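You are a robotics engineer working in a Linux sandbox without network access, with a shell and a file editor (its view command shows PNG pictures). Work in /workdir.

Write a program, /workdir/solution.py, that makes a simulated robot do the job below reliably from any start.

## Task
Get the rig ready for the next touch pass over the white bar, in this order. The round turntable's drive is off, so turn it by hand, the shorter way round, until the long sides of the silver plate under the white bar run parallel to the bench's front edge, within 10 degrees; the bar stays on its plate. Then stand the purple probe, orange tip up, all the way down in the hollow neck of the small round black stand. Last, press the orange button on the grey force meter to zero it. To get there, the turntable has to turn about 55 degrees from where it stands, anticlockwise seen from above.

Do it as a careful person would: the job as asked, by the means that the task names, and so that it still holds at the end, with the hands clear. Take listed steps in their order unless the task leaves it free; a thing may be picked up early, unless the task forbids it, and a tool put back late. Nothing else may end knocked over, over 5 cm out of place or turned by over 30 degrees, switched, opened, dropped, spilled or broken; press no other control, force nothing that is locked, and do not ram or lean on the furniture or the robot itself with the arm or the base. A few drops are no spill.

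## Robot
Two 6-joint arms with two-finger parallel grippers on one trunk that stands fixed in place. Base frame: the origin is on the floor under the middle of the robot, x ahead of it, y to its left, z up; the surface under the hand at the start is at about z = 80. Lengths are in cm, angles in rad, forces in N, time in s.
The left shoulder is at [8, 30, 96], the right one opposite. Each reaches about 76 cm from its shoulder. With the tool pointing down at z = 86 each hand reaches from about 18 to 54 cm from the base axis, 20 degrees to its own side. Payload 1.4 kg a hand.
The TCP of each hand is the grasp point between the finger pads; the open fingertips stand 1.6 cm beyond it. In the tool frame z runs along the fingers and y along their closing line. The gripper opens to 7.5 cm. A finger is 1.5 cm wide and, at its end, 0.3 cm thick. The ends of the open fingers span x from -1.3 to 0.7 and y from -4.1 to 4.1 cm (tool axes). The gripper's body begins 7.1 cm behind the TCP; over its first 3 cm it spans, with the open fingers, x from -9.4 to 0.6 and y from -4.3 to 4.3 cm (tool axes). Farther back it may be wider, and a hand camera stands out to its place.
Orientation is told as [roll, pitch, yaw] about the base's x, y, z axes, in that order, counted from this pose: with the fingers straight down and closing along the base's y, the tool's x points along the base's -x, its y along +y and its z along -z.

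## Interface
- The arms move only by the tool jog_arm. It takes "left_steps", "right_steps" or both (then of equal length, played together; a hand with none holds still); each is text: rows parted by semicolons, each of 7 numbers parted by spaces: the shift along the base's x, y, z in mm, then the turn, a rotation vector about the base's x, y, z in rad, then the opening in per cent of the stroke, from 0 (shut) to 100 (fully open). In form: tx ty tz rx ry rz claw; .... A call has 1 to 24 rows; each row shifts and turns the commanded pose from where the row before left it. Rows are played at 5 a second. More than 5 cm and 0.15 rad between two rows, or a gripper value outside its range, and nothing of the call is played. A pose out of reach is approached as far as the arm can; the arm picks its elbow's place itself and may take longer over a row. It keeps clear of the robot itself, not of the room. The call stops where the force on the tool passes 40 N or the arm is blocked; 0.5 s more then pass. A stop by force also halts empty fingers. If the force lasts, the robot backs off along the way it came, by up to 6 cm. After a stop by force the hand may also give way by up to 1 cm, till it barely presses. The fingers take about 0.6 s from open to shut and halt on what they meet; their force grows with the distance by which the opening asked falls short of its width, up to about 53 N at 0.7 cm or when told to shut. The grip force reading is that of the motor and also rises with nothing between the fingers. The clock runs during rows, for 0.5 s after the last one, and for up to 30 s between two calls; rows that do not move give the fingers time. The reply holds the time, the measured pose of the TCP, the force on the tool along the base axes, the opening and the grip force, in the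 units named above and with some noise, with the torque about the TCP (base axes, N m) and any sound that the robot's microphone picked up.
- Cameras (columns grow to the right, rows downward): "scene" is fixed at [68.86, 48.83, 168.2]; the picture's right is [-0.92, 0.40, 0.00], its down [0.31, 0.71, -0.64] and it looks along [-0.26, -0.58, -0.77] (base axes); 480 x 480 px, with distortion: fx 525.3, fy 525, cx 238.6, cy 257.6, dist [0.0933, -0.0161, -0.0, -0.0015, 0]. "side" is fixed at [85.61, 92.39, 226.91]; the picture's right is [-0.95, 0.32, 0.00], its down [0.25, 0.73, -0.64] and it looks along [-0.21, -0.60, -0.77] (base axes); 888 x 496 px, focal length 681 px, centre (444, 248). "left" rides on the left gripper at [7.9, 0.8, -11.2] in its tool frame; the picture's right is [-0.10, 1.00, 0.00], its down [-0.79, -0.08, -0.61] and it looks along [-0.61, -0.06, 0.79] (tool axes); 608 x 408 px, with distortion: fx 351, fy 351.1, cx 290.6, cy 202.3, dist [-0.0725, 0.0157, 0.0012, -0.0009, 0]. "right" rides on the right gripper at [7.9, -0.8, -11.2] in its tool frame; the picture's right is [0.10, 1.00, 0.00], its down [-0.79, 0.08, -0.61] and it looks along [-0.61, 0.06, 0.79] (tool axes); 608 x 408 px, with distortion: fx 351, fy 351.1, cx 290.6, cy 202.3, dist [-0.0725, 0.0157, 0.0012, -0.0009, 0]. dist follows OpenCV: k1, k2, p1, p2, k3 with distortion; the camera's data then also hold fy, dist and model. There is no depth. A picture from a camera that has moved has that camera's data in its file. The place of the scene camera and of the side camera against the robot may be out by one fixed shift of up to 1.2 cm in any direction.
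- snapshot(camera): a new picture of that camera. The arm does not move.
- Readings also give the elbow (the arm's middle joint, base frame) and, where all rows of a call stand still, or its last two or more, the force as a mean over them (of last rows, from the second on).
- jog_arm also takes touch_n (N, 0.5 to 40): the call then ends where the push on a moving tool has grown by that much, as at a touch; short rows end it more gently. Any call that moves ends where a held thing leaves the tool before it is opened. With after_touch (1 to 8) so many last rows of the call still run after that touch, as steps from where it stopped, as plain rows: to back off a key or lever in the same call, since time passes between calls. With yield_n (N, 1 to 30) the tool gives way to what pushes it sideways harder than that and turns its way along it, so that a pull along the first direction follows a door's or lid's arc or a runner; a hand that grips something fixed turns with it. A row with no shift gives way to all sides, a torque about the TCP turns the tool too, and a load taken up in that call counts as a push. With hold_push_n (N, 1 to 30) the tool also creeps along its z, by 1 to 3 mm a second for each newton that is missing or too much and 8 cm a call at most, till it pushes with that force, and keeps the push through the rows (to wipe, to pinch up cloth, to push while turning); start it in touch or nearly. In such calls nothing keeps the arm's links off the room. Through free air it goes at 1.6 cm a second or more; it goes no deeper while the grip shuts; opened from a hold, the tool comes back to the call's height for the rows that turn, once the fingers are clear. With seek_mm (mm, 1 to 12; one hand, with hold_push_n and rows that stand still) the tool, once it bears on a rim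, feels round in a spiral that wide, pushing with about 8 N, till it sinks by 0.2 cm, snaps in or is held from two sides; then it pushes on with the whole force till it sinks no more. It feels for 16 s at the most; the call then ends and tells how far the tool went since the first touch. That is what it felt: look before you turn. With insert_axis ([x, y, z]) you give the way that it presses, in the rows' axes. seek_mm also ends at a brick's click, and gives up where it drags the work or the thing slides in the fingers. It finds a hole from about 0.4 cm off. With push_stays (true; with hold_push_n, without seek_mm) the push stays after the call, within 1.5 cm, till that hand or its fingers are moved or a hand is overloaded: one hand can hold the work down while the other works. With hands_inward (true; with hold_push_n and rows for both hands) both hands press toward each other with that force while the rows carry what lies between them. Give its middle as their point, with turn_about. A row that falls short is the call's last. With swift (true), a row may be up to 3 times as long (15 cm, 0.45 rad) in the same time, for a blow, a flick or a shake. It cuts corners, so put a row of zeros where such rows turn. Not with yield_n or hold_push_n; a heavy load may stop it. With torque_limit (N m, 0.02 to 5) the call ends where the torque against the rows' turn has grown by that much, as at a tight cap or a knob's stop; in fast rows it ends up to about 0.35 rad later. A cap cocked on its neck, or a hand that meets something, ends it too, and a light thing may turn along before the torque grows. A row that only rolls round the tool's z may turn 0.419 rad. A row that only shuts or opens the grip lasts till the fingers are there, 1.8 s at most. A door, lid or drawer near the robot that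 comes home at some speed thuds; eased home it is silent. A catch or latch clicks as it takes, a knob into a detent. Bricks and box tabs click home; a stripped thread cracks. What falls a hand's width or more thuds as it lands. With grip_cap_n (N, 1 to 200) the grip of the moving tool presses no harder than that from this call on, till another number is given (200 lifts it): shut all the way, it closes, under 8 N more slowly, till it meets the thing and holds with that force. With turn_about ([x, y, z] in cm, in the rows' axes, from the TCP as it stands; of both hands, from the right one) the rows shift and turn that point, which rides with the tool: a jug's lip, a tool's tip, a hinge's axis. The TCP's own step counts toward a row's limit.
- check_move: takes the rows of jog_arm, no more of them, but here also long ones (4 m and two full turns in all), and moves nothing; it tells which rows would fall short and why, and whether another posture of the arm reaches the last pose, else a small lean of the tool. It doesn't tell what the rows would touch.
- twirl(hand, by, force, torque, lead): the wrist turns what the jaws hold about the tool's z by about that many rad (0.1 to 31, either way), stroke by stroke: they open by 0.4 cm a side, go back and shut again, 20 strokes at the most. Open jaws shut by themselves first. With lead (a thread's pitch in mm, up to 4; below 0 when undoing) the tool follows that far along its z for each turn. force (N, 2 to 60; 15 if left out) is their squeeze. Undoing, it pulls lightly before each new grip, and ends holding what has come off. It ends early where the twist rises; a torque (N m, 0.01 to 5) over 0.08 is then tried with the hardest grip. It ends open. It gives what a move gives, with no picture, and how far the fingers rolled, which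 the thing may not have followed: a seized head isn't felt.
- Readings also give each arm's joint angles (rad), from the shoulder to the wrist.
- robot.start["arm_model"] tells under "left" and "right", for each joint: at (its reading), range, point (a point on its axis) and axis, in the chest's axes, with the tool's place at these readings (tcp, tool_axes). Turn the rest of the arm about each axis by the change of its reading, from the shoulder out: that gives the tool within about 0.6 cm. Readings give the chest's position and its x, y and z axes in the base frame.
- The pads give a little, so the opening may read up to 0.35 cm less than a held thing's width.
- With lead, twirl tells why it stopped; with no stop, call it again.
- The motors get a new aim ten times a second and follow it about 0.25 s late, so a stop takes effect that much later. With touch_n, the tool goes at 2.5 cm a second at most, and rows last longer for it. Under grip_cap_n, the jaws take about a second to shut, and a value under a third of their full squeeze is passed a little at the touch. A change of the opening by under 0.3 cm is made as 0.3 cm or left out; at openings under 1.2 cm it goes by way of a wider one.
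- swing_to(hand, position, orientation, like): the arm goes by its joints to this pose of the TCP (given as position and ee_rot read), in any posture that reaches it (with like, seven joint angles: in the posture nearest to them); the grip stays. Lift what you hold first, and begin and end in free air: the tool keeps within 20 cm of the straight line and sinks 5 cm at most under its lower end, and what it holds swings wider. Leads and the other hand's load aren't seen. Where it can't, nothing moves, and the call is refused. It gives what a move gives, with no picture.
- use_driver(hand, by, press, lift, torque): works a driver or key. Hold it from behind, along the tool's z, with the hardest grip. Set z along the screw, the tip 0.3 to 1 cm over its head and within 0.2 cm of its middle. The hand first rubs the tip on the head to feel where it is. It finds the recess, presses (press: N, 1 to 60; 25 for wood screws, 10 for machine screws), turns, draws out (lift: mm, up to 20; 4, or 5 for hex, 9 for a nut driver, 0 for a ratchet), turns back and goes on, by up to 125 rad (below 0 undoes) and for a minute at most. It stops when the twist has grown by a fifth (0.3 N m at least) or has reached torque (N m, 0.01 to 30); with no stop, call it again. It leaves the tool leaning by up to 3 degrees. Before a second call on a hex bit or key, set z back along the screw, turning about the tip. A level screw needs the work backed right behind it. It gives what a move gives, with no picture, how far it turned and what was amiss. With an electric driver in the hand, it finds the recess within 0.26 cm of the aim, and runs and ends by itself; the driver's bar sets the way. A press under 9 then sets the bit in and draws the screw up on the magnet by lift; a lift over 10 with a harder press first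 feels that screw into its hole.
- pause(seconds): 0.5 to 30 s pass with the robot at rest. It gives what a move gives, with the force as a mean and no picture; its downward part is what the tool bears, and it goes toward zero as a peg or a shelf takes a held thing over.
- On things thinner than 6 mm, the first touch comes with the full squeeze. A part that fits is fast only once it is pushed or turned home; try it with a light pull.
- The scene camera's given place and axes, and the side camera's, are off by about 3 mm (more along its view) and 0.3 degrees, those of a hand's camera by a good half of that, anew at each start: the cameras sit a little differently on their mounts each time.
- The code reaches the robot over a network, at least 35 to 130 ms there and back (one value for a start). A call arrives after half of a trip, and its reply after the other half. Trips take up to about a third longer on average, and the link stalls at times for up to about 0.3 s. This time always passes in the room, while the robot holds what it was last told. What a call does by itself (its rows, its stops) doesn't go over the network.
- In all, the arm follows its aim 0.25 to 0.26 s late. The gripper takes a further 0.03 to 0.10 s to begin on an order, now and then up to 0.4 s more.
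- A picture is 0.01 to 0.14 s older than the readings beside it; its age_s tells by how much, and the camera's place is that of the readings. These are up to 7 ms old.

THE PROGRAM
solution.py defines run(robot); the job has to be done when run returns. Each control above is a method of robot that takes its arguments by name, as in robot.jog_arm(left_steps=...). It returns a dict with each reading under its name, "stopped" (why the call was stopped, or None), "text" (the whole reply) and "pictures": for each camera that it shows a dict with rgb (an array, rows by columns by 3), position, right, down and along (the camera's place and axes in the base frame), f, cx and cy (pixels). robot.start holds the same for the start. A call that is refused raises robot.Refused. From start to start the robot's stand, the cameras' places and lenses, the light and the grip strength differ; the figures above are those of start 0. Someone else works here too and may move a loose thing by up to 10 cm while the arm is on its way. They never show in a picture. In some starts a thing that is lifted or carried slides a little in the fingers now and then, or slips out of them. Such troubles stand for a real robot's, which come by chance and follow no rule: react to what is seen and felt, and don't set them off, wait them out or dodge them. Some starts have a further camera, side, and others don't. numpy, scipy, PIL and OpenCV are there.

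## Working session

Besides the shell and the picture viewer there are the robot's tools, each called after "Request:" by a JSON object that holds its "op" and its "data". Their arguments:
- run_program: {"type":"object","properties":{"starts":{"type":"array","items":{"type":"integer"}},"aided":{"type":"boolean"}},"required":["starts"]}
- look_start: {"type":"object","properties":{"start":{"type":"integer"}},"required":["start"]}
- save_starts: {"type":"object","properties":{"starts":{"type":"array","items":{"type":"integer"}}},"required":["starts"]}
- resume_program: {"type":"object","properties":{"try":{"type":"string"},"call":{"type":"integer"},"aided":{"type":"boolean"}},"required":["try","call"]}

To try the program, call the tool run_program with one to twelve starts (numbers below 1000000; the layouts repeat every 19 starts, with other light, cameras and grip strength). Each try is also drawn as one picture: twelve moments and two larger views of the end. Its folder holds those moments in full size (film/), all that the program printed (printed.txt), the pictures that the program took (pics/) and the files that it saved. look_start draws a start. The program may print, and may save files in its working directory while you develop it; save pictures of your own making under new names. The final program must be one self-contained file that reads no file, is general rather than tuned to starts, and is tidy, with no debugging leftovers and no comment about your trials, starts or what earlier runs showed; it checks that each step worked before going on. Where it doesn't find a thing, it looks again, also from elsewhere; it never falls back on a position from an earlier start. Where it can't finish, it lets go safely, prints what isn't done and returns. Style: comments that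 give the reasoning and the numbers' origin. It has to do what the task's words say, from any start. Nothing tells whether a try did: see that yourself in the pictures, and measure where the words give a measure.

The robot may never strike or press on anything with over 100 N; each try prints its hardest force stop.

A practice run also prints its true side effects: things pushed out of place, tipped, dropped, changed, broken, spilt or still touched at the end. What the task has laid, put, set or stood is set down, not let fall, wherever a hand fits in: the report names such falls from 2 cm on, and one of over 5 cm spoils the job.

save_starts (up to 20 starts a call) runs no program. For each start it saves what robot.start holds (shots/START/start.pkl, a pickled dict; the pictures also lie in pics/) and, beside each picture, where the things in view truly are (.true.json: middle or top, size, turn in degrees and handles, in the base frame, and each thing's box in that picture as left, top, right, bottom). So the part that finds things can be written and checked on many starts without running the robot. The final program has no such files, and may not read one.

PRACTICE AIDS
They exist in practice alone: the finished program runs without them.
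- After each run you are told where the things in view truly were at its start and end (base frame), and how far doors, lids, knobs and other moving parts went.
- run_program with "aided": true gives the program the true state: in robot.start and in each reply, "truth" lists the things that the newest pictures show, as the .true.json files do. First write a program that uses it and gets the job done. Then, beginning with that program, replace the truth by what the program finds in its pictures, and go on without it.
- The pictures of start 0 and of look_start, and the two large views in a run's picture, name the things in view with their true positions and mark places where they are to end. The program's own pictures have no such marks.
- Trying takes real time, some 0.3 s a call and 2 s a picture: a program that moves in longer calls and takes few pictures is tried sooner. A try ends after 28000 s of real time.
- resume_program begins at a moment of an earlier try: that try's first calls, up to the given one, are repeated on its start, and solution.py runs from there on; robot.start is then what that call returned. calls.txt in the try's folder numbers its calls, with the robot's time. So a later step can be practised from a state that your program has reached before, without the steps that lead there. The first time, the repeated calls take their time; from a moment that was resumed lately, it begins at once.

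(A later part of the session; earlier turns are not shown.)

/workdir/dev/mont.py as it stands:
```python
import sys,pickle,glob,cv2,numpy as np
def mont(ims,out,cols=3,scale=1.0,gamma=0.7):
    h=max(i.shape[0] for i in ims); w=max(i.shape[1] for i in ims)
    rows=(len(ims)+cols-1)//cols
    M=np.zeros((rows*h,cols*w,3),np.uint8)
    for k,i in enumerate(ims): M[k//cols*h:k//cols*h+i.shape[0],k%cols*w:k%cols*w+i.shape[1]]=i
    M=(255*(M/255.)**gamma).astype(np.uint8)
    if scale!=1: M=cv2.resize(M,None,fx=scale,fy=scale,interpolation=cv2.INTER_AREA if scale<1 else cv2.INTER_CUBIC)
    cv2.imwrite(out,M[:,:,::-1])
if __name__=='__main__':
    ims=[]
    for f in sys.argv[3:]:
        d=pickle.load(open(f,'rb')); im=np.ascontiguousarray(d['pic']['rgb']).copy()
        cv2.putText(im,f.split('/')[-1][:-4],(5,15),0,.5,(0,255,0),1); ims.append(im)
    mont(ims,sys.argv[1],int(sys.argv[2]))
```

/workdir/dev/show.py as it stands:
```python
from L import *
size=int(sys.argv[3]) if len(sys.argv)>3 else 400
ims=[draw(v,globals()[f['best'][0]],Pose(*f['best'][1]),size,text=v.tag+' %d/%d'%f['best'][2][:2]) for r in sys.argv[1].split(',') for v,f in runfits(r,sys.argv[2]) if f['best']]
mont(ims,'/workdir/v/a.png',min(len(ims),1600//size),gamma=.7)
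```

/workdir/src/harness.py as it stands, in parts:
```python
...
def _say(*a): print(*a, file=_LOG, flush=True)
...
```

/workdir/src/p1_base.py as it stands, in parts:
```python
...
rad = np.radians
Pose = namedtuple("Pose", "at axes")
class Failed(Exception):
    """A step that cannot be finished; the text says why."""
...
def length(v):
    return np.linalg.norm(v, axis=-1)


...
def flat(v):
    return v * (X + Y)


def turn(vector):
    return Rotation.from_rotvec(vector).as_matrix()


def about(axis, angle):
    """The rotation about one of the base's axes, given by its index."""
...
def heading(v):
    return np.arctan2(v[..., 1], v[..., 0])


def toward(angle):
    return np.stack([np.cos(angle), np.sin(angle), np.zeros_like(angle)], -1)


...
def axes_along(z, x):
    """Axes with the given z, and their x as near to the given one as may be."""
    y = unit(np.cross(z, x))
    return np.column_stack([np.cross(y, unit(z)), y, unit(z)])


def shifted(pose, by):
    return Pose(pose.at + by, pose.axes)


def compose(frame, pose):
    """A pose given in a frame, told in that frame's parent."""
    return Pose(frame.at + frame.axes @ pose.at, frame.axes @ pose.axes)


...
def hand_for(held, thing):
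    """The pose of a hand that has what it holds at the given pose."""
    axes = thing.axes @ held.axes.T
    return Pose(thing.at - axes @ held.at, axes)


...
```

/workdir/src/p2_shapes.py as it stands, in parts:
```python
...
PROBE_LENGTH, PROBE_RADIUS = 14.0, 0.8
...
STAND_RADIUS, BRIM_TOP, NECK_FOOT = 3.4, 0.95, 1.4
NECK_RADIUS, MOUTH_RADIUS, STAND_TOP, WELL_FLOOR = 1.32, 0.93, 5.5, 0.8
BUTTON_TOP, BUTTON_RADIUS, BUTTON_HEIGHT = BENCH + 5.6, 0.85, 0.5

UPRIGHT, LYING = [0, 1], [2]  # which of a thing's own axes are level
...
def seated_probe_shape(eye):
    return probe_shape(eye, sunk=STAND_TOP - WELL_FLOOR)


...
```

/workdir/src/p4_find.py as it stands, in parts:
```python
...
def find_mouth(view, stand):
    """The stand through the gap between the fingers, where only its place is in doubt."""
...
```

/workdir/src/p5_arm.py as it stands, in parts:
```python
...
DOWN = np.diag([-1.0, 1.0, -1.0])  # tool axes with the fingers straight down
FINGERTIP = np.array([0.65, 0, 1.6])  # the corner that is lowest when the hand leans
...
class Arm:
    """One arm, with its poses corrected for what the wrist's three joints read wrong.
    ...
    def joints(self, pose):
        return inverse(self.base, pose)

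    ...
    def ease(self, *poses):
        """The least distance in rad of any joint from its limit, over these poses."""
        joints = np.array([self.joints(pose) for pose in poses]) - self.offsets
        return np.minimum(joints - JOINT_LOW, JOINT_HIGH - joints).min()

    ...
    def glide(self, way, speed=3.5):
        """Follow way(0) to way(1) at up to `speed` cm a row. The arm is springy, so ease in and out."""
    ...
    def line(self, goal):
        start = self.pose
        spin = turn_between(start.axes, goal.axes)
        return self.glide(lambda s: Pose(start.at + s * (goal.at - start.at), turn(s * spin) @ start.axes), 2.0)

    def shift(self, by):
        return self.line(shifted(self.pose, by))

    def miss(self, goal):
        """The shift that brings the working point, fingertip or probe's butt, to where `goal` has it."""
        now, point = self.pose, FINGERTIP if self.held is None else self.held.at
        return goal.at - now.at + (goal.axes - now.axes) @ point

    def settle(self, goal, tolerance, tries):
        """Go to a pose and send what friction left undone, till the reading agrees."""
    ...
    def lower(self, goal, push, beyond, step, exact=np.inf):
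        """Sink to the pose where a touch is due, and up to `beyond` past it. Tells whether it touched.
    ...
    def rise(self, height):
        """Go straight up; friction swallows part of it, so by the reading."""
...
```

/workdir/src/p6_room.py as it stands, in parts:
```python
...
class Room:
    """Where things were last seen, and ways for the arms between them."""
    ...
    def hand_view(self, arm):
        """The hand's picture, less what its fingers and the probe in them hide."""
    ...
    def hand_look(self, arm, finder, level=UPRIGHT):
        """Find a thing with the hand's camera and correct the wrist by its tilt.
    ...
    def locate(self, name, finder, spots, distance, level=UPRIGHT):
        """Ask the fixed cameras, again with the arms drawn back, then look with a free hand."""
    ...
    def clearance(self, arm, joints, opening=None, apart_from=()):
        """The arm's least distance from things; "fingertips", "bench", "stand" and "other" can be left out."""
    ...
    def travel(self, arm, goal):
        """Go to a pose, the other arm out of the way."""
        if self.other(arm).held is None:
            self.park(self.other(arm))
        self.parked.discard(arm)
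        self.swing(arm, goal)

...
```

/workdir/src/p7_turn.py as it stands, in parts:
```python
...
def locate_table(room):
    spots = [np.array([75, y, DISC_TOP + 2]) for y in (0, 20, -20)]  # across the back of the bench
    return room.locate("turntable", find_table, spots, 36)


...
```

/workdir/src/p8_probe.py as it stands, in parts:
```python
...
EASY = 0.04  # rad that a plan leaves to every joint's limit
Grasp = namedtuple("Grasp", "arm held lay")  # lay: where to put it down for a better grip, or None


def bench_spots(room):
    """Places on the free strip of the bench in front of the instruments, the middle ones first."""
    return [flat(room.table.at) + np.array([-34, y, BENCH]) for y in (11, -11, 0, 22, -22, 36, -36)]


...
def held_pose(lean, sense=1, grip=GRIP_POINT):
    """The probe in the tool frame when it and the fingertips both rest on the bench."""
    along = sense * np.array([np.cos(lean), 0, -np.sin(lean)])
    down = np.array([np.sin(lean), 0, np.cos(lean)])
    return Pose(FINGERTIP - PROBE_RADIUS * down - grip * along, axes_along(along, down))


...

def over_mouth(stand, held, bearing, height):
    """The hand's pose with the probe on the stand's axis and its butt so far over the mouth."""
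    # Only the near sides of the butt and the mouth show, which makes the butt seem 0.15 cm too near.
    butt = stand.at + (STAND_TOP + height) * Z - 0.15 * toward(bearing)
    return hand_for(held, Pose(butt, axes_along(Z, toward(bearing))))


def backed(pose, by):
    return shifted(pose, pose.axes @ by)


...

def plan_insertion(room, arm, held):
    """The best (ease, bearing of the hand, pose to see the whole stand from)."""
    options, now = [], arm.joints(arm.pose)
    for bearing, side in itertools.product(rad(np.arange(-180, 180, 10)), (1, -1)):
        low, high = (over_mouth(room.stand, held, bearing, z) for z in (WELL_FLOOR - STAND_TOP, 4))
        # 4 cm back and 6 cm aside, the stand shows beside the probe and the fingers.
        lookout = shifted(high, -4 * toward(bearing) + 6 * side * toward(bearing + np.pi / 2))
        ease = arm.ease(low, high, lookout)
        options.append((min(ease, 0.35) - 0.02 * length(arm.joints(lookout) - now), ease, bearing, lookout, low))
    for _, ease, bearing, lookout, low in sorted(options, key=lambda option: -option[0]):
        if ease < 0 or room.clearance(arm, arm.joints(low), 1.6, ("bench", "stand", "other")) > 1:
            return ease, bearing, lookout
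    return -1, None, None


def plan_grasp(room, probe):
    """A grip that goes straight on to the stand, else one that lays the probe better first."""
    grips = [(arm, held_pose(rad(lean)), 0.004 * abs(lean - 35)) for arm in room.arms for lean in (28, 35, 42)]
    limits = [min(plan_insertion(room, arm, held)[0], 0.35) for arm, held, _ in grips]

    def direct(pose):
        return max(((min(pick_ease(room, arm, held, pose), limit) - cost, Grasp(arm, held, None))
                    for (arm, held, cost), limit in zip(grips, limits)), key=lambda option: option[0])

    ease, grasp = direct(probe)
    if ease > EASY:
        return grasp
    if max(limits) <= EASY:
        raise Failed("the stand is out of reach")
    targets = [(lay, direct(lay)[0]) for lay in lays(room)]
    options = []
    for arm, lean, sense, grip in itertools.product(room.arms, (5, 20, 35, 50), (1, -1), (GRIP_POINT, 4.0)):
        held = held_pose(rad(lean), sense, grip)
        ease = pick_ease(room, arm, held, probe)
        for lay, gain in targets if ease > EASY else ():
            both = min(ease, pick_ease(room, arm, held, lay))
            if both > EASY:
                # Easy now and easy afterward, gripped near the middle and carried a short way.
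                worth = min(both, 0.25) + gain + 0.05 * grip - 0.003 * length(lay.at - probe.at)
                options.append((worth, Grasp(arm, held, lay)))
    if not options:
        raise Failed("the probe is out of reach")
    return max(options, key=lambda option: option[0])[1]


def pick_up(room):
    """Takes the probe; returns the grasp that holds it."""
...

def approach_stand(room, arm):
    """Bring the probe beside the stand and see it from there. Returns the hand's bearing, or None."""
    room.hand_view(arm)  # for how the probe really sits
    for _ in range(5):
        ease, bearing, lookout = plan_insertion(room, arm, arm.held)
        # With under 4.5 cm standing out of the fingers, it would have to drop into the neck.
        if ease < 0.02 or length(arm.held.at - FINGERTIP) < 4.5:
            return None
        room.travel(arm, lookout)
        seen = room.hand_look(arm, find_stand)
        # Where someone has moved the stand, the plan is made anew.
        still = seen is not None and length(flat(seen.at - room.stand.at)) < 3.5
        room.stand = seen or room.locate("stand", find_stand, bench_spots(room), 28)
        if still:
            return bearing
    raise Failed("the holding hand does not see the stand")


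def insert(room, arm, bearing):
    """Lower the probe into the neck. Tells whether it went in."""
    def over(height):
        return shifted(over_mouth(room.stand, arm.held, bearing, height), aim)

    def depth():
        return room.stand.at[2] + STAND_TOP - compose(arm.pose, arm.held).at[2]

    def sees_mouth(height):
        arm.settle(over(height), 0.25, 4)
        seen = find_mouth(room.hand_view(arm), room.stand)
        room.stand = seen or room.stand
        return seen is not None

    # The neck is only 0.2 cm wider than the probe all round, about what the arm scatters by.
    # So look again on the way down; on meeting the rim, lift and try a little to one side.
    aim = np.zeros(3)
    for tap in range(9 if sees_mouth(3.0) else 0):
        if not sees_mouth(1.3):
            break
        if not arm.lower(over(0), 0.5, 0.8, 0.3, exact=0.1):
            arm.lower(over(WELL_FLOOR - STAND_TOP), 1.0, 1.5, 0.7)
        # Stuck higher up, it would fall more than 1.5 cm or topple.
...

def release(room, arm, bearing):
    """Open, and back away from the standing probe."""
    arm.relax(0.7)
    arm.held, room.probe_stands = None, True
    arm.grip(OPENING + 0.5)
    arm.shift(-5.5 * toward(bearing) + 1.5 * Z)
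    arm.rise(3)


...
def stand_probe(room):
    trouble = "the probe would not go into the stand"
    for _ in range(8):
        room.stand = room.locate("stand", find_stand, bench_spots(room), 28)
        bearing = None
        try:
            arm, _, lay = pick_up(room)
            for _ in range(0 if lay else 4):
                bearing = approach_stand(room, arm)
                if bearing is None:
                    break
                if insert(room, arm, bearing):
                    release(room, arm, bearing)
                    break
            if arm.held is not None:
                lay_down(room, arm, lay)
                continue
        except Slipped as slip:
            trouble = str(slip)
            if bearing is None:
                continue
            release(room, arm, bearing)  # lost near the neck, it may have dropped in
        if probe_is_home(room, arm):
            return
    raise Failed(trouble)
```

Request:
{"op": "run_program", "data": {"starts": [2], "aided": true}}

```text
start 2: the program ran to its end; ended at 331 s after 269 calls; force stops 0; side effects: probe is still touched; picture: runs/022_start2/film.png
truly, at the start (base frame, cm): turntable middle [80.2, 4.7, 90.9], turned to 35.0 degrees (shut 0.0, open 90.0); touch probe middle [43.6, 15.0, 80.8], turned -90.0 degrees; probe stand well top [50.0, -5.0, 80.8], turned -90.0 degrees; tare button middle [67.5, -26.3, 85.2], slid to -0.0 (shut 0.0, open 0.4); rubber tip middle [37.1, 15.0, 80.8], turned -90.0 degrees; log button middle [63.7, -28.5, 85.2], slid to -0.0 (shut 0.0, open 0.4); plus jog button middle [64.2, 32.3, 85.6], slid to -0.0 (shut 0.0, open 0.4); minus jog button middle [64.2, 36.3, 85.6], slid to -0.0 (shut 0.0, open 0.4); sweep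 button middle [64.2, 40.7, 85.6], slid to -0.0 (shut 0.0, open 0.4); unit dial middle [66.3, -35.3, 85.7], turned to -40.0 degrees (shut -40.0, open 40.0); clear button middle [67.5, -30.7, 85.2], slid to -0.0 (shut 0.0, open 0.4); meter switch middle [66.3, -21.7, 85.7], turned to 60.0 degrees (shut 0.0, open 60.0); probe stand middle [50.0, -5.0, 82.7], turned -90.0 degrees; home button middle [64.2, 44.7, 85.6], slid to -0.0 (shut 0.0, open 0.4); stop knob middle [69.3, 29.9, 87.9], slid to 0.0 (shut 0.0, open 0.8); 20 g test weight middle [64.0, -46.3, 81.9], turned -90.0 degrees
truly, at the end (base frame, cm): turntable middle [80.2, 4.7, 90.9], turned to 35.0 degrees (shut 0.0, open 90.0); touch probe middle [49.6, -4.1, 94.1], turned 49.0 degrees; probe stand well top [49.8, -4.1, 80.8], turned -94.0 degrees; tare button middle [67.5, -26.3, 85.2], slid to -0.0 (shut 0.0, open 0.4); rubber tip middle [49.6, -3.8, 100.6], turned 49.0 degrees; probe stand middle [49.8, -4.1, 82.7], turned -94.0 degrees; meter switch middle [66.3, -21.7, 85.7], turned to 60.0 degrees (shut 0.0, open 60.0); log button middle [63.7, -28.5, 85.2], slid to -0.0 (shut 0.0, open 0.4); white bar middle [81.3, 3.2, 95.0], turned -145.0 degrees; home button middle [64.2, 44.7, 85.6], slid to -0.0 (shut 0.0, open 0.4); force plate middle [81.3, 3.2, 93.7], slid to -0.0 (shut 0.0, open 0.0); sweep button middle [64.2, 40.7, 85.6], slid to -0.0 (shut 0.0, open 0.4); go button middle [64.2, 48.7, 85.6], slid to -0.0 (shut 0.0, open 0.4); minus jog button middle [64.2, 36.3, 85.6], slid to -0.0 (shut 0.0, open 0.4); clear button middle [67.5, -30.7, 85.2], slid to -0.0 (shut 0.0, open 0.4); plus jog button middle [64.2, 32.3, 85.6], slid to -0.0 (shut 0.0, open 0.4)
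truly, parts that move: turntable turns from 0 (shut) to 90 (open) degrees: 35 at the start, 35 to 35 on the way, 35 at the end; tare button slides from 0 (shut) to 4 (open) mm: -0 at the start, -0 to -0 on the way, -0 at the end; log button slides from 0 (shut) to 4 (open) mm: -0 at the start, -0 to -0 on the way, -0 at the end; plus jog button slides from 0 (shut) to 4 (open) mm: -0 at the start, -0 to -0 on the way, -0 at the end; minus jog button slides from 0 (shut) to 4 (open) mm: -0 at the start, -0 to -0 on the way, -0 at the end; sweep button slides from 0 (shut) to 4 (open) mm: -0 at the start, -0 to -0 on the way, -0 at the end; unit dial turns from -40 (shut) to 40 (open) degrees: -40 at the start, -40 to -40 on the way, -40 at the end; clear button slides from 0 (shut) to 4 (open) mm: -0 at the start, -0 to -0 on the way, -0 at the end
22 0 0 Y2 Y0 Y1 Y1 n8 Y0
22 0 180 n0 Y4 n1 Y1 n0 Y5
22 0 90 - - - - - -
22 0.4 0 Y3 Y0 n1 - - -
22 0.4 180 n2 Y4 n0 Y2 n0 Y7
22 0.4 90 - - - - - -
```

```bash
cd /workdir; grep TRIAL runs/022_start2/log.txt | cut -c7-170 | head -40
```

```text
0.0 22.0 [0.4 0. ] 0 [-0.18 -0.05  0.39] [ 0.02  0.   -0.26] [-0.1   0.01 -0.61] [ 0.14 -0.01 -1.7 ] stand 0.2 True
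0.0 22.0 [-0.4  0. ] 0 [-0.67 -0.08  0.03] [-0.72 -0.    0.05] [-0.26  0.03 -0.24] [-0.15 -0.13 -1.4 ] stand 0.0 True
0.0 22.0 [0.  0.4] 0 [-0.41  0.4   0.53] [-0.31 -0.04 -0.07] [-0.1   0.15 -0.34] [ 0.02  0.14 -2.2 ] stand 0.1 True
0.0 22.0 [-0.  -0.4] 0 [-0.34 -0.18  0.96] [-0.39  0.04 -0.11] [ 0.03  0.   -0.44] [ 0.21 -0.09 -1.9 ] stand 0.1 True
0.0 22.0 [0.28 0.28] 0 [-0.09  0.44  0.24] [-0.17  0.37  0.24] [-0.09  0.44  0.24] [0.11 0.48 0.  ] stand 0.8 False
0.0 22.0 [-0.28 -0.28] 0 [-0.77 -0.28  0.39] [-0.41  0.04 -0.06] [ 0.03 -0.   -0.12] [ 0.13 -0.16 -1.8 ] stand 0.0 True
-180.0 22.0 [0.4 0. ] 0 [0.59 0.51 0.96] [0.75 0.5  0.31] [0.66 0.08 0.14] [0.95 0.41 0.03] stand 0.0 False
-180.0 22.0 [-0.4  0. ] 0 [-0.01  0.14  0.76] [ 0.04  0.06 -0.21] [ 0.1   0.13 -0.39] [ 0.05 -0.21 -3.09] stand 0.4 True
-180.0 22.0 [0.  0.4] 0 [0.52 0.59 0.76] [0.59 0.65 0.29] [0.27 0.4  0.21] [0.45 0.39 0.03] stand 0.1 False
-180.0 22.0 [-0.  -0.4] 0 [ 0.49 -0.05  1.37] [0.41 0.1  0.26] [-0.17  0.01 -0.04] [-0.14  0.01 -2.3 ] stand 0.1 True
-180.0 22.0 [0.28 0.28] 0 [0.58 0.79 0.85] [0.61 0.8  0.26] [0.62 0.44 0.24] [0.75 0.5  0.13] stand 0.0 False
-180.0 22.0 [-0.28 -0.28] 0 [ 0.18 -0.09  0.86] [ 0.19  0.05 -0.14] [ 0.02 -0.08 -0.39] [-0.23 -0.19 -3.1 ] stand 0.5 True
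0.0 22.0 [0.4 0. ] 0.4 [-0.31 -0.04 -0.09] [-0.19 -0.19 -0.41] [-0.18 -0.05 -0.81] [ 0.08  0.06 -1.69] stand 0.3 True
0.0 22.0 [-0.4  0. ] 0.4 [-0.59  0.27  0.66] [-0.47  0.11  0.14] [-0.1   0.15 -0.24] [-0.2   0.09 -2.  ] stand 0.0 True
0.0 22.0 [0.  0.4] 0.4 [-0.53  0.41  0.67] [-0.49  0.47  0.29] [-0.3   0.38  0.26] [0.35 0.82 0.  ] stand 0.1 False
-180.0 22.0 [0.4 0. ] 0.4 [0.72 0.36 0.96] [0.72 0.36 0.16] [0.62 0.02 0.05] [ 0.48 -0.11  0.03] stand 0.2 False
-180.0 22.0 [-0.4  0. ] 0.4 [0.24 0.26 1.07] [0.27 0.26 0.19] [-0.01  0.   -0.27] [-0.08 -0.06 -3.1 ] stand 0.4 True
-180.0 22.0 [0.  0.4] 0.4 [0.6  0.66 0.96] [0.53 1.01 0.25] [-0.03  1.06  0.31] [0.16 1.05 0.12] stand 0.0 False
-180.0 22.0 [-0.  -0.4] 0.4 [ 0.46 -0.25  1.74] [0.47 0.03 0.06] [-0.04 -0.14 -0.44] [-0.14  0.01 -2.8 ] stand 0.2 True
-180.0 22.0 [0.28 0.28] 0.4 [0.72 0.78 0.75] [0.82 0.85 0.29] [0.47 0.81 0.36] [0.56 0.73 0.13] stand 0.0 False
-180.0 22.0 [-0.28 -0.28] 0.4 [ 0.11 -0.01  0.76] [ 0.04 -0.08 -0.14] [ 0.05 -0.08 -0.17] [-0.08 -0.06 -2.9 ] stand 0.7 True
```

```bash
cd /workdir/dev; cat > u14.py <<'EOF'
from L import *
class Lk: pass
lk=Lk(); lk.hands={n:Pose(np.array([40,30*s,88.5]),DOWN) for n,s in(('left',1),('right',-1))}; lk.widths=dict(left=1.5,right=1.5)
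def pose(st,held,b,tilt,h):
    c=np.cross(Z,toward(b)); return hand_for(held,Pose(st+(STAND_TOP+h)*Z,turn(tilt*c)@axes_along(Z,toward(b))))
for st in [(50,-10),(45,0),(50,-5),(45,-5),(55,-15),(38,-8)]:
  st=np.array([*st,80.])
  for n in ('right','left'):
    arm=Arm(lk,n)
    for lean in (35,):
      held=held_pose(rad(lean)); out=[]
      for th in (0,22,30,38):
        bs=np.arange(-180,180,10)
        e=np.array([arm.ease(pose(st,held,rad(b),rad(th),3),pose(st,held,rad(b),rad(th),-.5),pose(st,held,rad(b),0,-1.5),pose(st,held,rad(b),0,-4.7)) for b in bs])
        p=bs>heading(st-arm.base)*57.3; p&=bs<heading(st-arm.base)*57.3+180
        out.append('th%d: '%th+' '.join('%4d %.2f'%(bs[m][np.argmax(e[m])],e[m].max()) for m in(p,~p)))
      print(st[:2],n[0],lean,' | '.join(out))
EOF
python u14.py
```

```text
[ 50. -10.] r 35 th0:   90 0.37  -40 0.34 | th22:   90 0.24  -40 0.22 | th30:   90 0.19  -40 0.17 | th38:   90 0.15  -40 0.13
[ 50. -10.] l 35 th0:   10 -0.13 -100 0.02 | th22:   10 -0.36 -130 -0.36 | th30:   10 -0.36 -130 -0.36 | th38:   10 -0.36 -130 -0.36
[45.  0.] r 35 th0:  110 0.27  -30 0.42 | th22:  110 0.22  -30 0.28 | th30:  110 0.16  -30 0.23 | th38:  100 0.09  -30 0.14
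[45.  0.] l 35 th0:   30 0.42 -110 0.27 | th22:   30 0.28 -110 0.22 | th30:   30 0.23 -110 0.16 | th38:   30 0.14 -100 0.09
[50. -5.] r 35 th0:  100 0.32  -40 0.36 | th22:  100 0.21  -40 0.23 | th30:  100 0.12  -40 0.14 | th38:   90 0.05  -30 0.03
[50. -5.] l 35 th0:   20 0.07 -100 0.16 | th22:   20 -0.13  -90 -0.13 | th30:   10 -0.21 -130 -0.36 | th38:   10 -0.36 -130 -0.36
[45. -5.] r 35 th0:  100 0.45  -40 0.32 | th22:  100 0.29  -40 0.31 | th30:  100 0.24  -40 0.27 | th38:  100 0.18  -40 0.21
[45. -5.] l 35 th0:   20 0.21 -110 0.38 | th22:   20 0.14 -110 0.10 | th30:   20 0.11 -100 0.03 | th38:   10 -0.12 -100 -0.18
[ 55. -15.] r 35 th0:   80 0.25  -50 0.38 | th22:   80 0.17  -50 0.26 | th30:   80 0.13  -50 0.13 | th38:   80 -0.02  -40 -0.02
[ 55. -15.] l 35 th0:   10 -0.36  -90 -0.30 | th22:   10 -0.36 -130 -0.36 | th30:   10 -0.36 -130 -0.36 | th38:   10 -0.36 -130 -0.36
[38. -8.] r 35 th0:  100 0.53  -30 0.50 | th22:  110 0.39  -40 0.41 | th30:  110 0.39  -40 0.40 | th38:  110 0.36  -40 0.34
[38. -8.] l 35 th0:   20 0.37 -120 0.36 | th22:   20 0.26 -120 0.26 | th30:   20 0.19 -120 0.18 | th38:   20 0.08 -120 0.08
```

```bash
cd /workdir; cp -r src dev/src_v2; python - <<'EOF'
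import re
p='src/p8_probe.py'; s=open(p).read()
a=s.index('def over_mouth('); b=s.index('def backed(')
s=s[:a]+'''def at_mouth(stand, held, bearing, tilt=0, ahead=0, height=0):
    """The hand's pose with the probe's top leaning toward the bearing; the butt's place counts from the mouth."""
    butt = stand.at + (STAND_TOP + height) * Z + ahead * toward(bearing)
    return hand_for(held, Pose(butt, about(2, bearing) @ about(1, tilt)))


'''+s[b:]
a=s.index('def plan_insertion('); b=s.index('def plan_grasp(')
s=s[:a]+'''def plan_entry(room, arm, held):
    """The best way into the neck: with much tilt, easy to reach and near the arm's present posture."""
    options, now = [], arm.joints(arm.pose)
    for bearing in rad(np.arange(-180, 180, 10)):
        seated = at_mouth(room.stand, held, bearing, height=-WELL_DEPTH)
        upright = arm.ease(seated, shifted(seated, 7 * Z))
        for tilt, side in itertools.product(rad([30, 22, 14, 0]), (1, -1)) if upright > 0 else ():
            # From 6 cm aside, the whole stand shows beside the fingers.
            lookout = shifted(at_mouth(room.stand, held, bearing, tilt, 3 * np.sin(tilt) - 1.5, 4),
                              6 * side * toward(bearing + np.pi / 2))
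            ease = min(upright, arm.ease(lookout, *(at_mouth(room.stand, held, bearing, tilt, x, x) for x in (0, 2))))
            worth = min(ease, 0.12) + 0.2 * ease + 0.25 * tilt - 0.01 * length(arm.joints(lookout) - now)
            if ease > EASY / 2:
                options.append((Entry(worth, bearing, tilt, lookout), seated))
    for entry, seated in sorted(options, key=lambda option: -option[0].worth):
        if room.clearance(arm, arm.joints(seated), 1.6, ("bench", "stand", "other")) > 1:
            return entry
    return None


'''+s[b:]
s=s.replace('''    limits = [min(plan_insertion(room, arm, held)[0], 0.35) for arm, held, _ in grips]
''','''    limits = [entry.worth if entry else -1 for entry in (plan_entry(room, arm, held) for arm, held, _ in grips)]
''')
s=s.replace('''# lay: where to put it down for a better grip, or None
''','''# lay: where to put it down for a better grip, or None
Entry = namedtuple("Entry", "worth bearing tilt lookout")
''')
a=s.index('def approach_stand('); b=s.index('def release(')
s=s[:a]+'''def approach_stand(room, arm):
    """Bring the probe beside the stand and see it from there. Returns the way in, or None."""
    room.hand_view(arm)  # for how the probe really sits
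    for _ in range(5):
        entry = plan_entry(room, arm, arm.held)
        # With under 4.5 cm standing out of the fingers, it would have to drop into the neck.
        if entry is None or length(arm.held.at - FINGERTIP) < 4.5:
            return None
        room.travel(arm, entry.lookout)
        seen = room.hand_look(arm, find_stand)
        # Where someone has moved the stand, the plan is made anew.
        still = seen is not None and length(flat(seen.at - room.stand.at)) < 3.5
        room.stand = seen or room.locate("stand", find_stand, bench_spots(room), 28)
        if still:
            return entry
    raise Failed("the holding hand does not see the stand")


def insert(room, arm, entry, aside):
    """Put the probe into the neck, aiming so many cm beside the mouth's middle. Tells whether it went in.

    The neck is only 0.2 cm wider than the probe all round, about what the arm
    scatters by. Leaning, the butt's low edge enters like a wedge from twice as far off.
    """
    def pose(tilt, ahead, height):
        """The height is that of the butt's low edge."""
        return shifted(at_mouth(room.stand, arm.held, entry.bearing, tilt, ahead, height + PROBE_RADIUS * np.sin(tilt)),
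                       aside * toward(entry.bearing + np.pi / 2))

    def depth():
        return room.stand.at[2] + STAND_TOP - compose(arm.pose, arm.held).at[2]

    tilt, back = entry.tilt, -0.9 * np.sin(entry.tilt)  # so far back, the low edge is 0.2 cm past the middle
    arm.settle(pose(tilt, 0.4 + 3 * np.sin(tilt), 1.8), 0.3, 3)  # here the mouth shows between the fingers
    room.stand = find_mouth(room.hand_view(arm), room.stand) or room.stand
    # The last look at the reading is from 0.4 cm up; then 0.6 cm of order past the rim press with 3 N.
    for height in (1.8, 1.4, 0.9, 0.4, -0.6):
        arm.shift(arm.miss(pose(tilt, back, height)))
    # Forward till its flank lies on the far rim, then upright, pressing down all the while.
    arm.glide(lambda s: pose(tilt, back + 0.9 * s, -0.4 * s), 0.25)
    arm.glide(lambda s: pose(tilt * (1 - s), -0.3 * s, -s), 0.5)
    if depth() > 0.6:
        # The stand may have slid a little; it is where the butt is.
        room.stand = shifted(room.stand, flat(compose(arm.pose, arm.held).at - room.stand.at))
        arm.line(at_mouth(room.stand, arm.held, entry.bearing, height=-depth() - 0.5))
        # Beside the neck it would sink as well, so see the neck round it.
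        seen = find_mouth(room.hand_view(arm), room.stand)
        if seen is not None and length(flat(seen.at - compose(arm.pose, arm.held).at)) < 0.8:
            arm.lower(at_mouth(room.stand, arm.held, entry.bearing, height=-WELL_DEPTH), 1.0, 1.5, 0.7)
            if depth() > WELL_DEPTH - 1.5:  # stuck higher up, it would fall too far or topple
                return True
    arm.rise(depth() + 4)
    return False


'''+s[b:]
s=s.replace('''        bearing = None
        try:
            arm, _, lay = pick_up(room)
            for _ in range(0 if lay else 4):
                bearing = approach_stand(room, arm)
                if bearing is None:
                    break
                if insert(room, arm, bearing):
                    release(room, arm, bearing)
                    break
''','''        entry = None
        try:
            arm, _, lay = pick_up(room)
            for aside in () if lay else (0, 0, 0.25, -0.25, 0, 0.45, -0.45):
                entry = approach_stand(room, arm)
                if entry is None:
                    break
                if insert(room, arm, entry, aside):
                    release(room, arm, entry.bearing)
                    break
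''').replace('''            if bearing is None:
                continue
            release(room, arm, bearing)''','''            if entry is None:
                continue
            release(room, arm, entry.bearing)''')
open(p,'w').write(s)
p='src/p2_shapes.py'; s=open(p).read()
s=s.replace("NECK_RADIUS, MOUTH_RADIUS, STAND_TOP, WELL_FLOOR = 1.32, 0.93, 5.5, 0.8\n","NECK_RADIUS, MOUTH_RADIUS, STAND_TOP, WELL_FLOOR = 1.32, 0.93, 5.5, 0.8\nWELL_DEPTH = STAND_TOP - WELL_FLOOR\n").replace("sunk=STAND_TOP - WELL_FLOOR","sunk=WELL_DEPTH")
open(p,'w').write(s)
EOF
cat > src/x/e8.py <<'EOF'
def run(robot):
    room = Room(robot); room.table = locate_table(room); room.stand = room.locate("stand", find_stand, bench_spots(room), 28)
    out = []; arm = None
    for k in range(6):
        try:
            if arm is None or arm.held is None: arm, _, lay = pick_up(room)
            entry = approach_stand(room, arm)
            ok = insert(room, arm, entry, 0); out.append('%.0f/%.0f:%s' % (np.degrees(entry.bearing), np.degrees(entry.tilt), 'ok' if ok else 'FAIL'))
            _say('RESULT', out[-1])
            if ok: room.hand_view(arm); arm.rise(8.5)
        except Slipped: out.append('slip')
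    print(arm.name, *out)
EOF
src/mk.sh harness.py x/e8.py
```

```text
1457 ../solution.py
```

Request:
{"op": "run_program", "data": {"starts": [2,9], "aided": true}}

```text
start 2: the program ran to its end; ended at 163 s after 121 calls; force stops 0; side effects: probe is still touched; picture: runs/023_start2/film.png
truly, at the start (base frame, cm): turntable middle [80.2, 4.7, 90.9], turned to 35.0 degrees (shut 0.0, open 90.0); touch probe middle [43.6, 15.0, 80.8], turned -90.0 degrees; probe stand well top [50.0, -5.0, 80.8], turned -90.0 degrees; tare button middle [67.5, -26.3, 85.2], slid to -0.0 (shut 0.0, open 0.4); rubber tip middle [37.1, 15.0, 80.8], turned -90.0 degrees; log button middle [63.7, -28.5, 85.2], slid to -0.0 (shut 0.0, open 0.4); plus jog button middle [64.2, 32.3, 85.6], slid to -0.0 (shut 0.0, open 0.4); minus jog button middle [64.2, 36.3, 85.6], slid to -0.0 (shut 0.0, open 0.4); sweep button middle [64.2, 40.7, 85.6], slid to -0.0 (shut 0.0, open 0.4); unit dial middle [66.3, -35.3, 85.7], turned to -40.0 degrees (shut -40.0, open 40.0); clear button middle [67.5, -30.7, 85.2], slid to -0.0 (shut 0.0, open 0.4); meter switch middle [66.3, -21.7, 85.7], turned to 60.0 degrees (shut 0.0, open 60.0); probe stand middle [50.0, -5.0, 82.7], turned -90.0 degrees; home button middle [64.2, 44.7, 85.6], slid to -0.0 (shut 0.0, open 0.4); stop knob middle [69.3, 29.9, 87.9], slid to 0.0 (shut 0.0, open 0.8); 20 g test weight middle [64.0, -46.3, 81.9], turned -90.0 degrees
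truly, at the end (base frame, cm): turntable middle [80.2, 4.7, 90.9], turned to 35.0 degrees (shut 0.0, open 90.0); touch probe middle [49.9, -4.4, 96.1], turned -162.0 degrees; probe stand well top [49.9, -4.4, 80.8], turned -91.0 degrees; tare button middle [67.5, -26.3, 85.2], slid to -0.0 (shut 0.0, open 0.4); rubber tip middle [50.0, -4.4, 102.6], turned -162.0 degrees; probe stand middle [49.9, -4.4, 82.7], turned -91.0 degrees; meter switch middle [66.3, -21.7, 85.7], turned to 60.0 degrees (shut 0.0, open 60.0); log button middle [63.7, -28.5, 85.2], slid to -0.0 (shut 0.0, open 0.4); white bar middle [81.3, 3.2, 95.0], turned -145.0 degrees; force plate middle [81.3, 3.2, 93.7], slid to -0.0 (shut 0.0, open 0.0); home button middle [64.2, 44.7, 85.6], slid to -0.0 (shut 0.0, open 0.4); sweep button middle [64.2, 40.7, 85.6], slid to -0.0 (shut 0.0, open 0.4); go button middle [64.2, 48.7, 85.6], slid to -0.0 (shut 0.0, open 0.4); clear button middle [67.5, -30.7, 85.2], slid to -0.0 (shut 0.0, open 0.4); minus jog button middle [64.2, 36.3, 85.6], slid to -0.0 (shut 0.0, open 0.4); plus jog button middle [64.2, 32.3, 85.6], slid to -0.0 (shut 0.0, open 0.4)
truly, parts that move: turntable turns from 0 (shut) to 90 (open) degrees: 35 at the start, 35 to 35 on the way, 35 at the end; tare button slides from 0 (shut) to 4 (open) mm: -0 at the start, -0 to -0 on the way, -0 at the end; log button slides from 0 (shut) to 4 (open) mm: -0 at the start, -0 to -0 on the way, -0 at the end; plus jog button slides from 0 (shut) to 4 (open) mm: -0 at the start, -0 to -0 on the way, -0 at the end; minus jog button slides from 0 (shut) to 4 (open) mm: -0 at the start, -0 to -0 on the way, -0 at the end; sweep button slides from 0 (shut) to 4 (open) mm: -0 at the start, -0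 to -0 on the way, -0 at the end; unit dial turns from -40 (shut) to 40 (open) degrees: -40 at the start, -40 to -40 on the way, -40 at the end; clear button slides from 0 (shut) to 4 (open) mm: -0 at the start, -0 to -0 on the way, -0 at the end
right 100/30:FAIL 100/22:FAIL 100/22:FAIL 100/22:FAIL 100/14:FAIL 100/14:FAIL

start 9: the program ran to its end; ended at 196 s after 160 calls; force stops 0; side effects: probe is still touched; picture: runs/023_start9/film.png
truly, at the start (base frame, cm): turntable middle [75.2, 9.7, 90.9], turned to 35.0 degrees (shut 0.0, open 90.0); touch probe middle [38.6, 20.0, 80.8], turned -90.0 degrees; probe stand well top [45.0, 0.0, 80.8], turned -90.0 degrees; tare button middle [62.5, -21.3, 85.2], slid to -0.0 (shut 0.0, open 0.4); rubber tip middle [32.1, 20.0, 80.8], turned -90.0 degrees; log button middle [58.7, -23.5, 85.2], slid to -0.0 (shut 0.0, open 0.4); plus jog button middle [59.2, 37.3, 85.6], slid to -0.0 (shut 0.0, open 0.4); unit dial middle [61.3, -30.3, 85.7], turned to -40.0 degrees (shut -40.0, open 40.0); minus jog button middle [59.2, 41.3, 85.6], slid to -0.0 (shut 0.0, open 0.4); 20 g test weight middle [59.0, -41.3, 81.9], turned -90.0 degrees; clear button middle [62.5, -25.7, 85.2], slid to -0.0 (shut 0.0, open 0.4); 50 g test weight middle [59.0, -44.1, 82.2], turned -90.0 degrees; stop knob middle [64.3, 34.9, 87.9], slid to 0.0 (shut 0.0, open 0.8); sweep button middle [59.2, 45.7, 85.6], slid to -0.0 (shut 0.0, open 0.4); meter switch middle [61.3, -16.7, 85.7], turned to 60.0 degrees (shut 0.0, open 60.0); weight block middle [59.0, -46.9, 80.8], turned -90.0 degrees
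truly, at the end (base frame, cm): turntable middle [75.2, 9.7, 90.9], turned to 35.0 degrees (shut 0.0, open 90.0); touch probe middle [45.4, -0.3, 94.3], turned -22.0 degrees; probe stand well top [45.0, -0.8, 80.8], turned -86.0 degrees; tare button middle [62.5, -21.3, 85.2], slid to -0.0 (shut 0.0, open 0.4); rubber tip middle [45.6, -0.1, 100.8], turned -22.0 degrees; probe stand middle [45.0, -0.8, 82.7], turned -86.0 degrees; meter switch middle [61.3, -16.7, 85.7], turned to 60.0 degrees (shut 0.0, open 60.0); log button middle [58.7, -23.5, 85.2], slid to -0.0 (shut 0.0, open 0.4); 50 g test weight middle [59.0, -44.1, 82.2], turned -90.0 degrees; 20 g test weight middle [59.0, -41.3, 81.9], turned -90.0 degrees; 100 g test weight middle [59.0, -47.5, 82.6], turned -90.0 degrees; 200 g test weight middle [59.0, -51.5, 83.1], turned -90.0 degrees; weight block middle [59.0, -46.9, 80.8], turned -90.0 degrees; white bar middle [76.3, 8.2, 95.0], turned -145.0 degrees; force plate middle [76.3, 8.2, 93.7], slid to -0.0 (shut 0.0, open 0.0); unit dial middle [61.3, -30.3, 85.7], turned to -40.0 degrees (shut -40.0, open 40.0)
truly, parts that move: turntable turns from 0 (shut) to 90 (open) degrees: 35 at the start, 35 to 35 on the way, 35 at the end; tare button slides from 0 (shut) to 4 (open) mm: -0 at the start, -0 to -0 on the way, -0 at the end; log button slides from 0 (shut) to 4 (open) mm: -0 at the start, -0 to -0 on the way, -0 at the end; plus jog button slides from 0 (shut) to 4 (open) mm: -0 at the start, -0 to -0 on the way, -0 at the end; unit dial turns from -40 (shut) to 40 (open) degrees: -40 at the start, -40 to -40 on the way, -40 at the end; minus jog button slides from 0 (shut) to 4 (open) mm: -0 at the start, -0 to -0 on the way, -0 at the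 end; clear button slides from 0 (shut) to 4 (open) mm: -0 at the start, -0 to -0 on the way, -0 at the end; stop knob slides from 0 (shut) to 8 (open) mm: 0 at the start, 0 to 0 on the way, 0 at the end
left -110/30:ok -110/30:ok -110/30:ok -110/30:ok -110/30:ok -110/30:ok
```

```bash
cd /workdir; awk 'NR>24' runs/023_start2/log.txt | grep -v "find_held" | cut -c1-140 | head -48; cd dev; python show.py 023_start2,023_start9 mouth 200
```

```text
 19 t34 r rise.relax           n1  d[-0.01 -0.    0.37] -> [42.17 15.21 81.9 ] w1.5 butt [50.  15.1 80.8] tilt 90 dir 179 st [50.0, -5.0]
 20 t35 r pick_up.rise         n4  d[0.   0.   3.98] -> [41.74 14.61 83.7 ] w1.5 butt [49.5 14.4 82.2] tilt 89 dir 179 st [50.0, -5.0]
 21 t36 r pick_up.rise         n3  d[0.   0.   2.18] -> [41.84 14.64 85.76] w1.5 butt [49.6 14.6 84.3] tilt 89 dir 180 st [50.0, -5.0]
 23 t41 r approach_stand.travel n19 d[  1.17 -18.35  10.74] -> [43.19 -3.29 97.2 ] w1.5 butt [43.79 -6.47 89.94] tilt 32 dir 102 st [50.0, -
    find_stand 024_right: [50.01 -5.16 80.26] z[0.   0.01 1.  ] x-0.0 [125/153 125/153] 1.8s
    learn r off [-0.1  0.6 -0. ] -> [49.95 -4.99 80.34]
 25 t45 r insert.settle cmd[ 2.51 -6.23 -2.18] est[1.7  0.09 3.02] true[1.74 0.41 2.94] tilt 30
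 26 t46 r insert.settle cmd[ 0.2   0.01 -0.82] est[1.8  0.04 1.79] true[1.84 0.26 1.64] tilt 30
 27 t46 r insert.settle cmd[0.1  0.02 0.41] est[1.8  0.03 2.33] true[1.82 0.18 2.25] tilt 30
    find_mouth 028_right: [49.93 -4.84 80.33] z[-0.  0.  1.] x0.1 [23/41 18/53] 0.1s
 29 t48 r run.insert           n3  d[ 0.44 -2.   -0.21] -> [49.27 -1.9  93.94] w1.5 butt [49.79 -5.06 86.37] tilt 30 dir 101 st [50.0, -5.0]
 30 t49 r run.insert           n1  d[ 0.15 -0.05  0.75] -> [49.29 -1.99 95.1 ] w1.5 butt [49.79 -5.06 87.67] tilt 30 dir 101 st [50.0, -5.0]
 31 t50 r run.insert           n1  d[ 0.07  0.02 -0.9 ] -> [49.5 -1.9 94.5] w1.5 butt [49.99 -5.14 87.01] tilt 30 dir 100 st [50.0, -5.0]
 32 t50 r run.insert           n1  d[-0.17 -0.09 -0.8 ] -> [49.41 -1.97 93.11] w1.5 butt [49.79 -5.24 85.6 ] tilt 30 dir 99 st [50.0, -5.0]
 33 t51 r run.insert           n1  d[-0.02  0.   -0.41] -> [49.38 -2.02 93.  ] w1.5 butt [49.89 -5.24 85.51] tilt 30 dir 100 st [50.0, -5.0]
 34 t53 r run.insert           n6  d[-0.15  0.89 -0.4 ] -> [49.37 -1.55 92.99] w1.5 butt [49.99 -4.96 85.47] tilt 30 dir 101 st [50.0, -5.0]
 35 t56 r run.insert           n13 d[ 0.71 -4.16 -0.77] -> [50.06 -5.44 92.88] w1.5 butt [50.1  -4.9  84.71] tilt 2 dir 135 st [50.0, -5.0]
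 36 t57 r run.insert           n1  d[ 0.04 -0.22 -0.52] -> [50.05 -5.69 92.16] w1.5 butt [50.  -4.9 84. ] tilt 1 dir 180 st [50.0, -5.0]
    find_mouth 037_right: None [25/83 18/64] 0.1s
 38 t59 r insert.rise  cmd[0.   0.   5.41] est[-0.    0.35  2.47] true[0.27 0.35 2.4 ] tilt 1
 39 t60 r insert.rise  cmd[0.   0.   1.53] est[-0.01  0.13  4.26] true[0.12 0.08 4.2 ] tilt 1
RESULT 100/30:FAIL
 41 t62 r approach_stand.travel n5  d[-6.21  1.45 -0.55] -> [43.87 -4.12 97.92] w1.5 butt [44.29 -6.25 90.03] tilt 21 dir 102 st [50.0, -5.0
    find_stand 042_right: [49.78 -4.78 80.44] z[0.01 0.   1.  ] x-0.0 [81/101 81/100] 2.2s
    learn r off [-0.5  0.5 -0.2] -> [49.88 -4.7  80.5 ]
 43 t66 r insert.settle cmd[ 2.21 -5.69 -2.35] est[ 1.43 -0.03  3.  ] true[1.49 0.02 3.08] tilt 22
 44 t67 r insert.settle cmd[ 0.14 -0.09 -0.9 ] est[ 1.43 -0.08  2.07] true[1.56 0.05 2.18] tilt 23
    find_mouth 045_right: [49.89 -4.58 80.47] z[0. 0. 1.] x0.1 [24/43 23/73] 0.1s
 46 t68 r run.insert           n2  d[ 0.36 -1.63 -0.01] -> [49.52 -2.49 95.28] w1.5 butt [49.8  -4.79 87.52] tilt 23 dir 99 st [50.0, -5.0]
 47 t69 r run.insert           n1  d[-0.09 -0.14 -0.14] -> [49.47 -2.58 95.02] w1.5 butt [49.69 -4.86 87.1 ] tilt 23 dir 99 st [50.0, -5.0]
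 48 t70 r run.insert           n1  d[-0.01 -0.03 -0.38] -> [49.37 -2.68 94.33] w1.5 butt [49.5  -4.96 86.4 ] tilt 23 dir 97 st [50.0, -5.0]
 49 t71 r run.insert           n1  d[ 0.15  0.09 -0.19] -> [49.41 -2.63 94.3 ] w1.5 butt [49.69 -4.96 86.4 ] tilt 23 dir 99 st [50.0, -5.0]
 50 t72 r run.insert           n2  d[ 0.1   0.04 -1.16] -> [49.65 -2.53 93.41] w1.5 butt [49.89 -4.86 85.5 ] tilt 23 dir 99 st [50.0, -5.0]
 51 t74 r run.insert           n6  d[-0.15  0.88 -0.4 ] -> [49.59 -2.34 93.1 ] w1.5 butt [49.9  -4.89 85.31] tilt 23 dir 97 st [50.0, -5.0]
 52 t77 r run.insert           n11 d[ 0.57 -3.15 -1.03] -> [50.08 -5.06 91.96] w1.5 butt [50.  -4.5 83.8] tilt 2 dir 117 st [50.0, -4.7]
 53 t77 r run.insert           n1  d[ 0.04 -0.28 -0.52] -> [50.1  -5.35 91.55] w1.5 butt [49.9 -4.5 83.4] tilt 0 dir 0 st [50.0, -4.7]
    find_mouth 054_right: None [23/68 23/90] 0.1s
 55 t80 r insert.rise  cmd[0.   0.   6.15] est[0.04 0.26 2.26] true[0.24 0.15 2.3 ] tilt 1
 56 t81 r insert.rise  cmd[0.   0.   1.74] est[0.05 0.13 4.21] true[0.22 0.06 4.3 ] tilt 1
RESULT 100/22:FAIL
 58 t82 r approach_stand.travel n5  d[-6.25  1.34 -0.52] -> [43.9  -3.99 98.13] w1.5 butt [44.39 -6.06 90.2 ] tilt 20 dir 103 st [50.0, -4.7
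    find_stand 059_right: [49.89 -4.37 80.38] z[ 0. -0.  1.] x0.0 [83/100 83/99] 2.6s
    learn r off [-0.5  0.2 -0.2] -> [49.95 -4.42 80.34]
 60 t87 r insert.settle cmd[ 2.26 -5.73 -2.68] est[ 1.5  -0.08  3.03] true[ 1.53 -0.02  3.05] tilt 22
 61 t88 r insert.settle cmd[ 0.12 -0.03 -0.95] est[ 1.55 -0.02  2.06] true[1.66 0.02 2.08] tilt 23
    find_mouth 062_right: [49.82 -5.01 80.3 ] z[0. 0. 1.] x-0.0 [29/62 27/47] 0.1s
 63 t89 r run.insert           n3  d[ 0.35 -2.42  0.  ] -> [49.77 -2.83 94.79] w1.5 butt [49.99 -5.16 86.9 ] tilt 23 dir 99 st [50.0, -4.7]
 64 t90 r run.insert           n1  d[-0.32 -0.17  0.18] -> [49.31 -3.01 94.34] w1.5 butt [49.4  -5.26 86.5 ] tilt 23 dir 97 st [50.0, -4.7]
```

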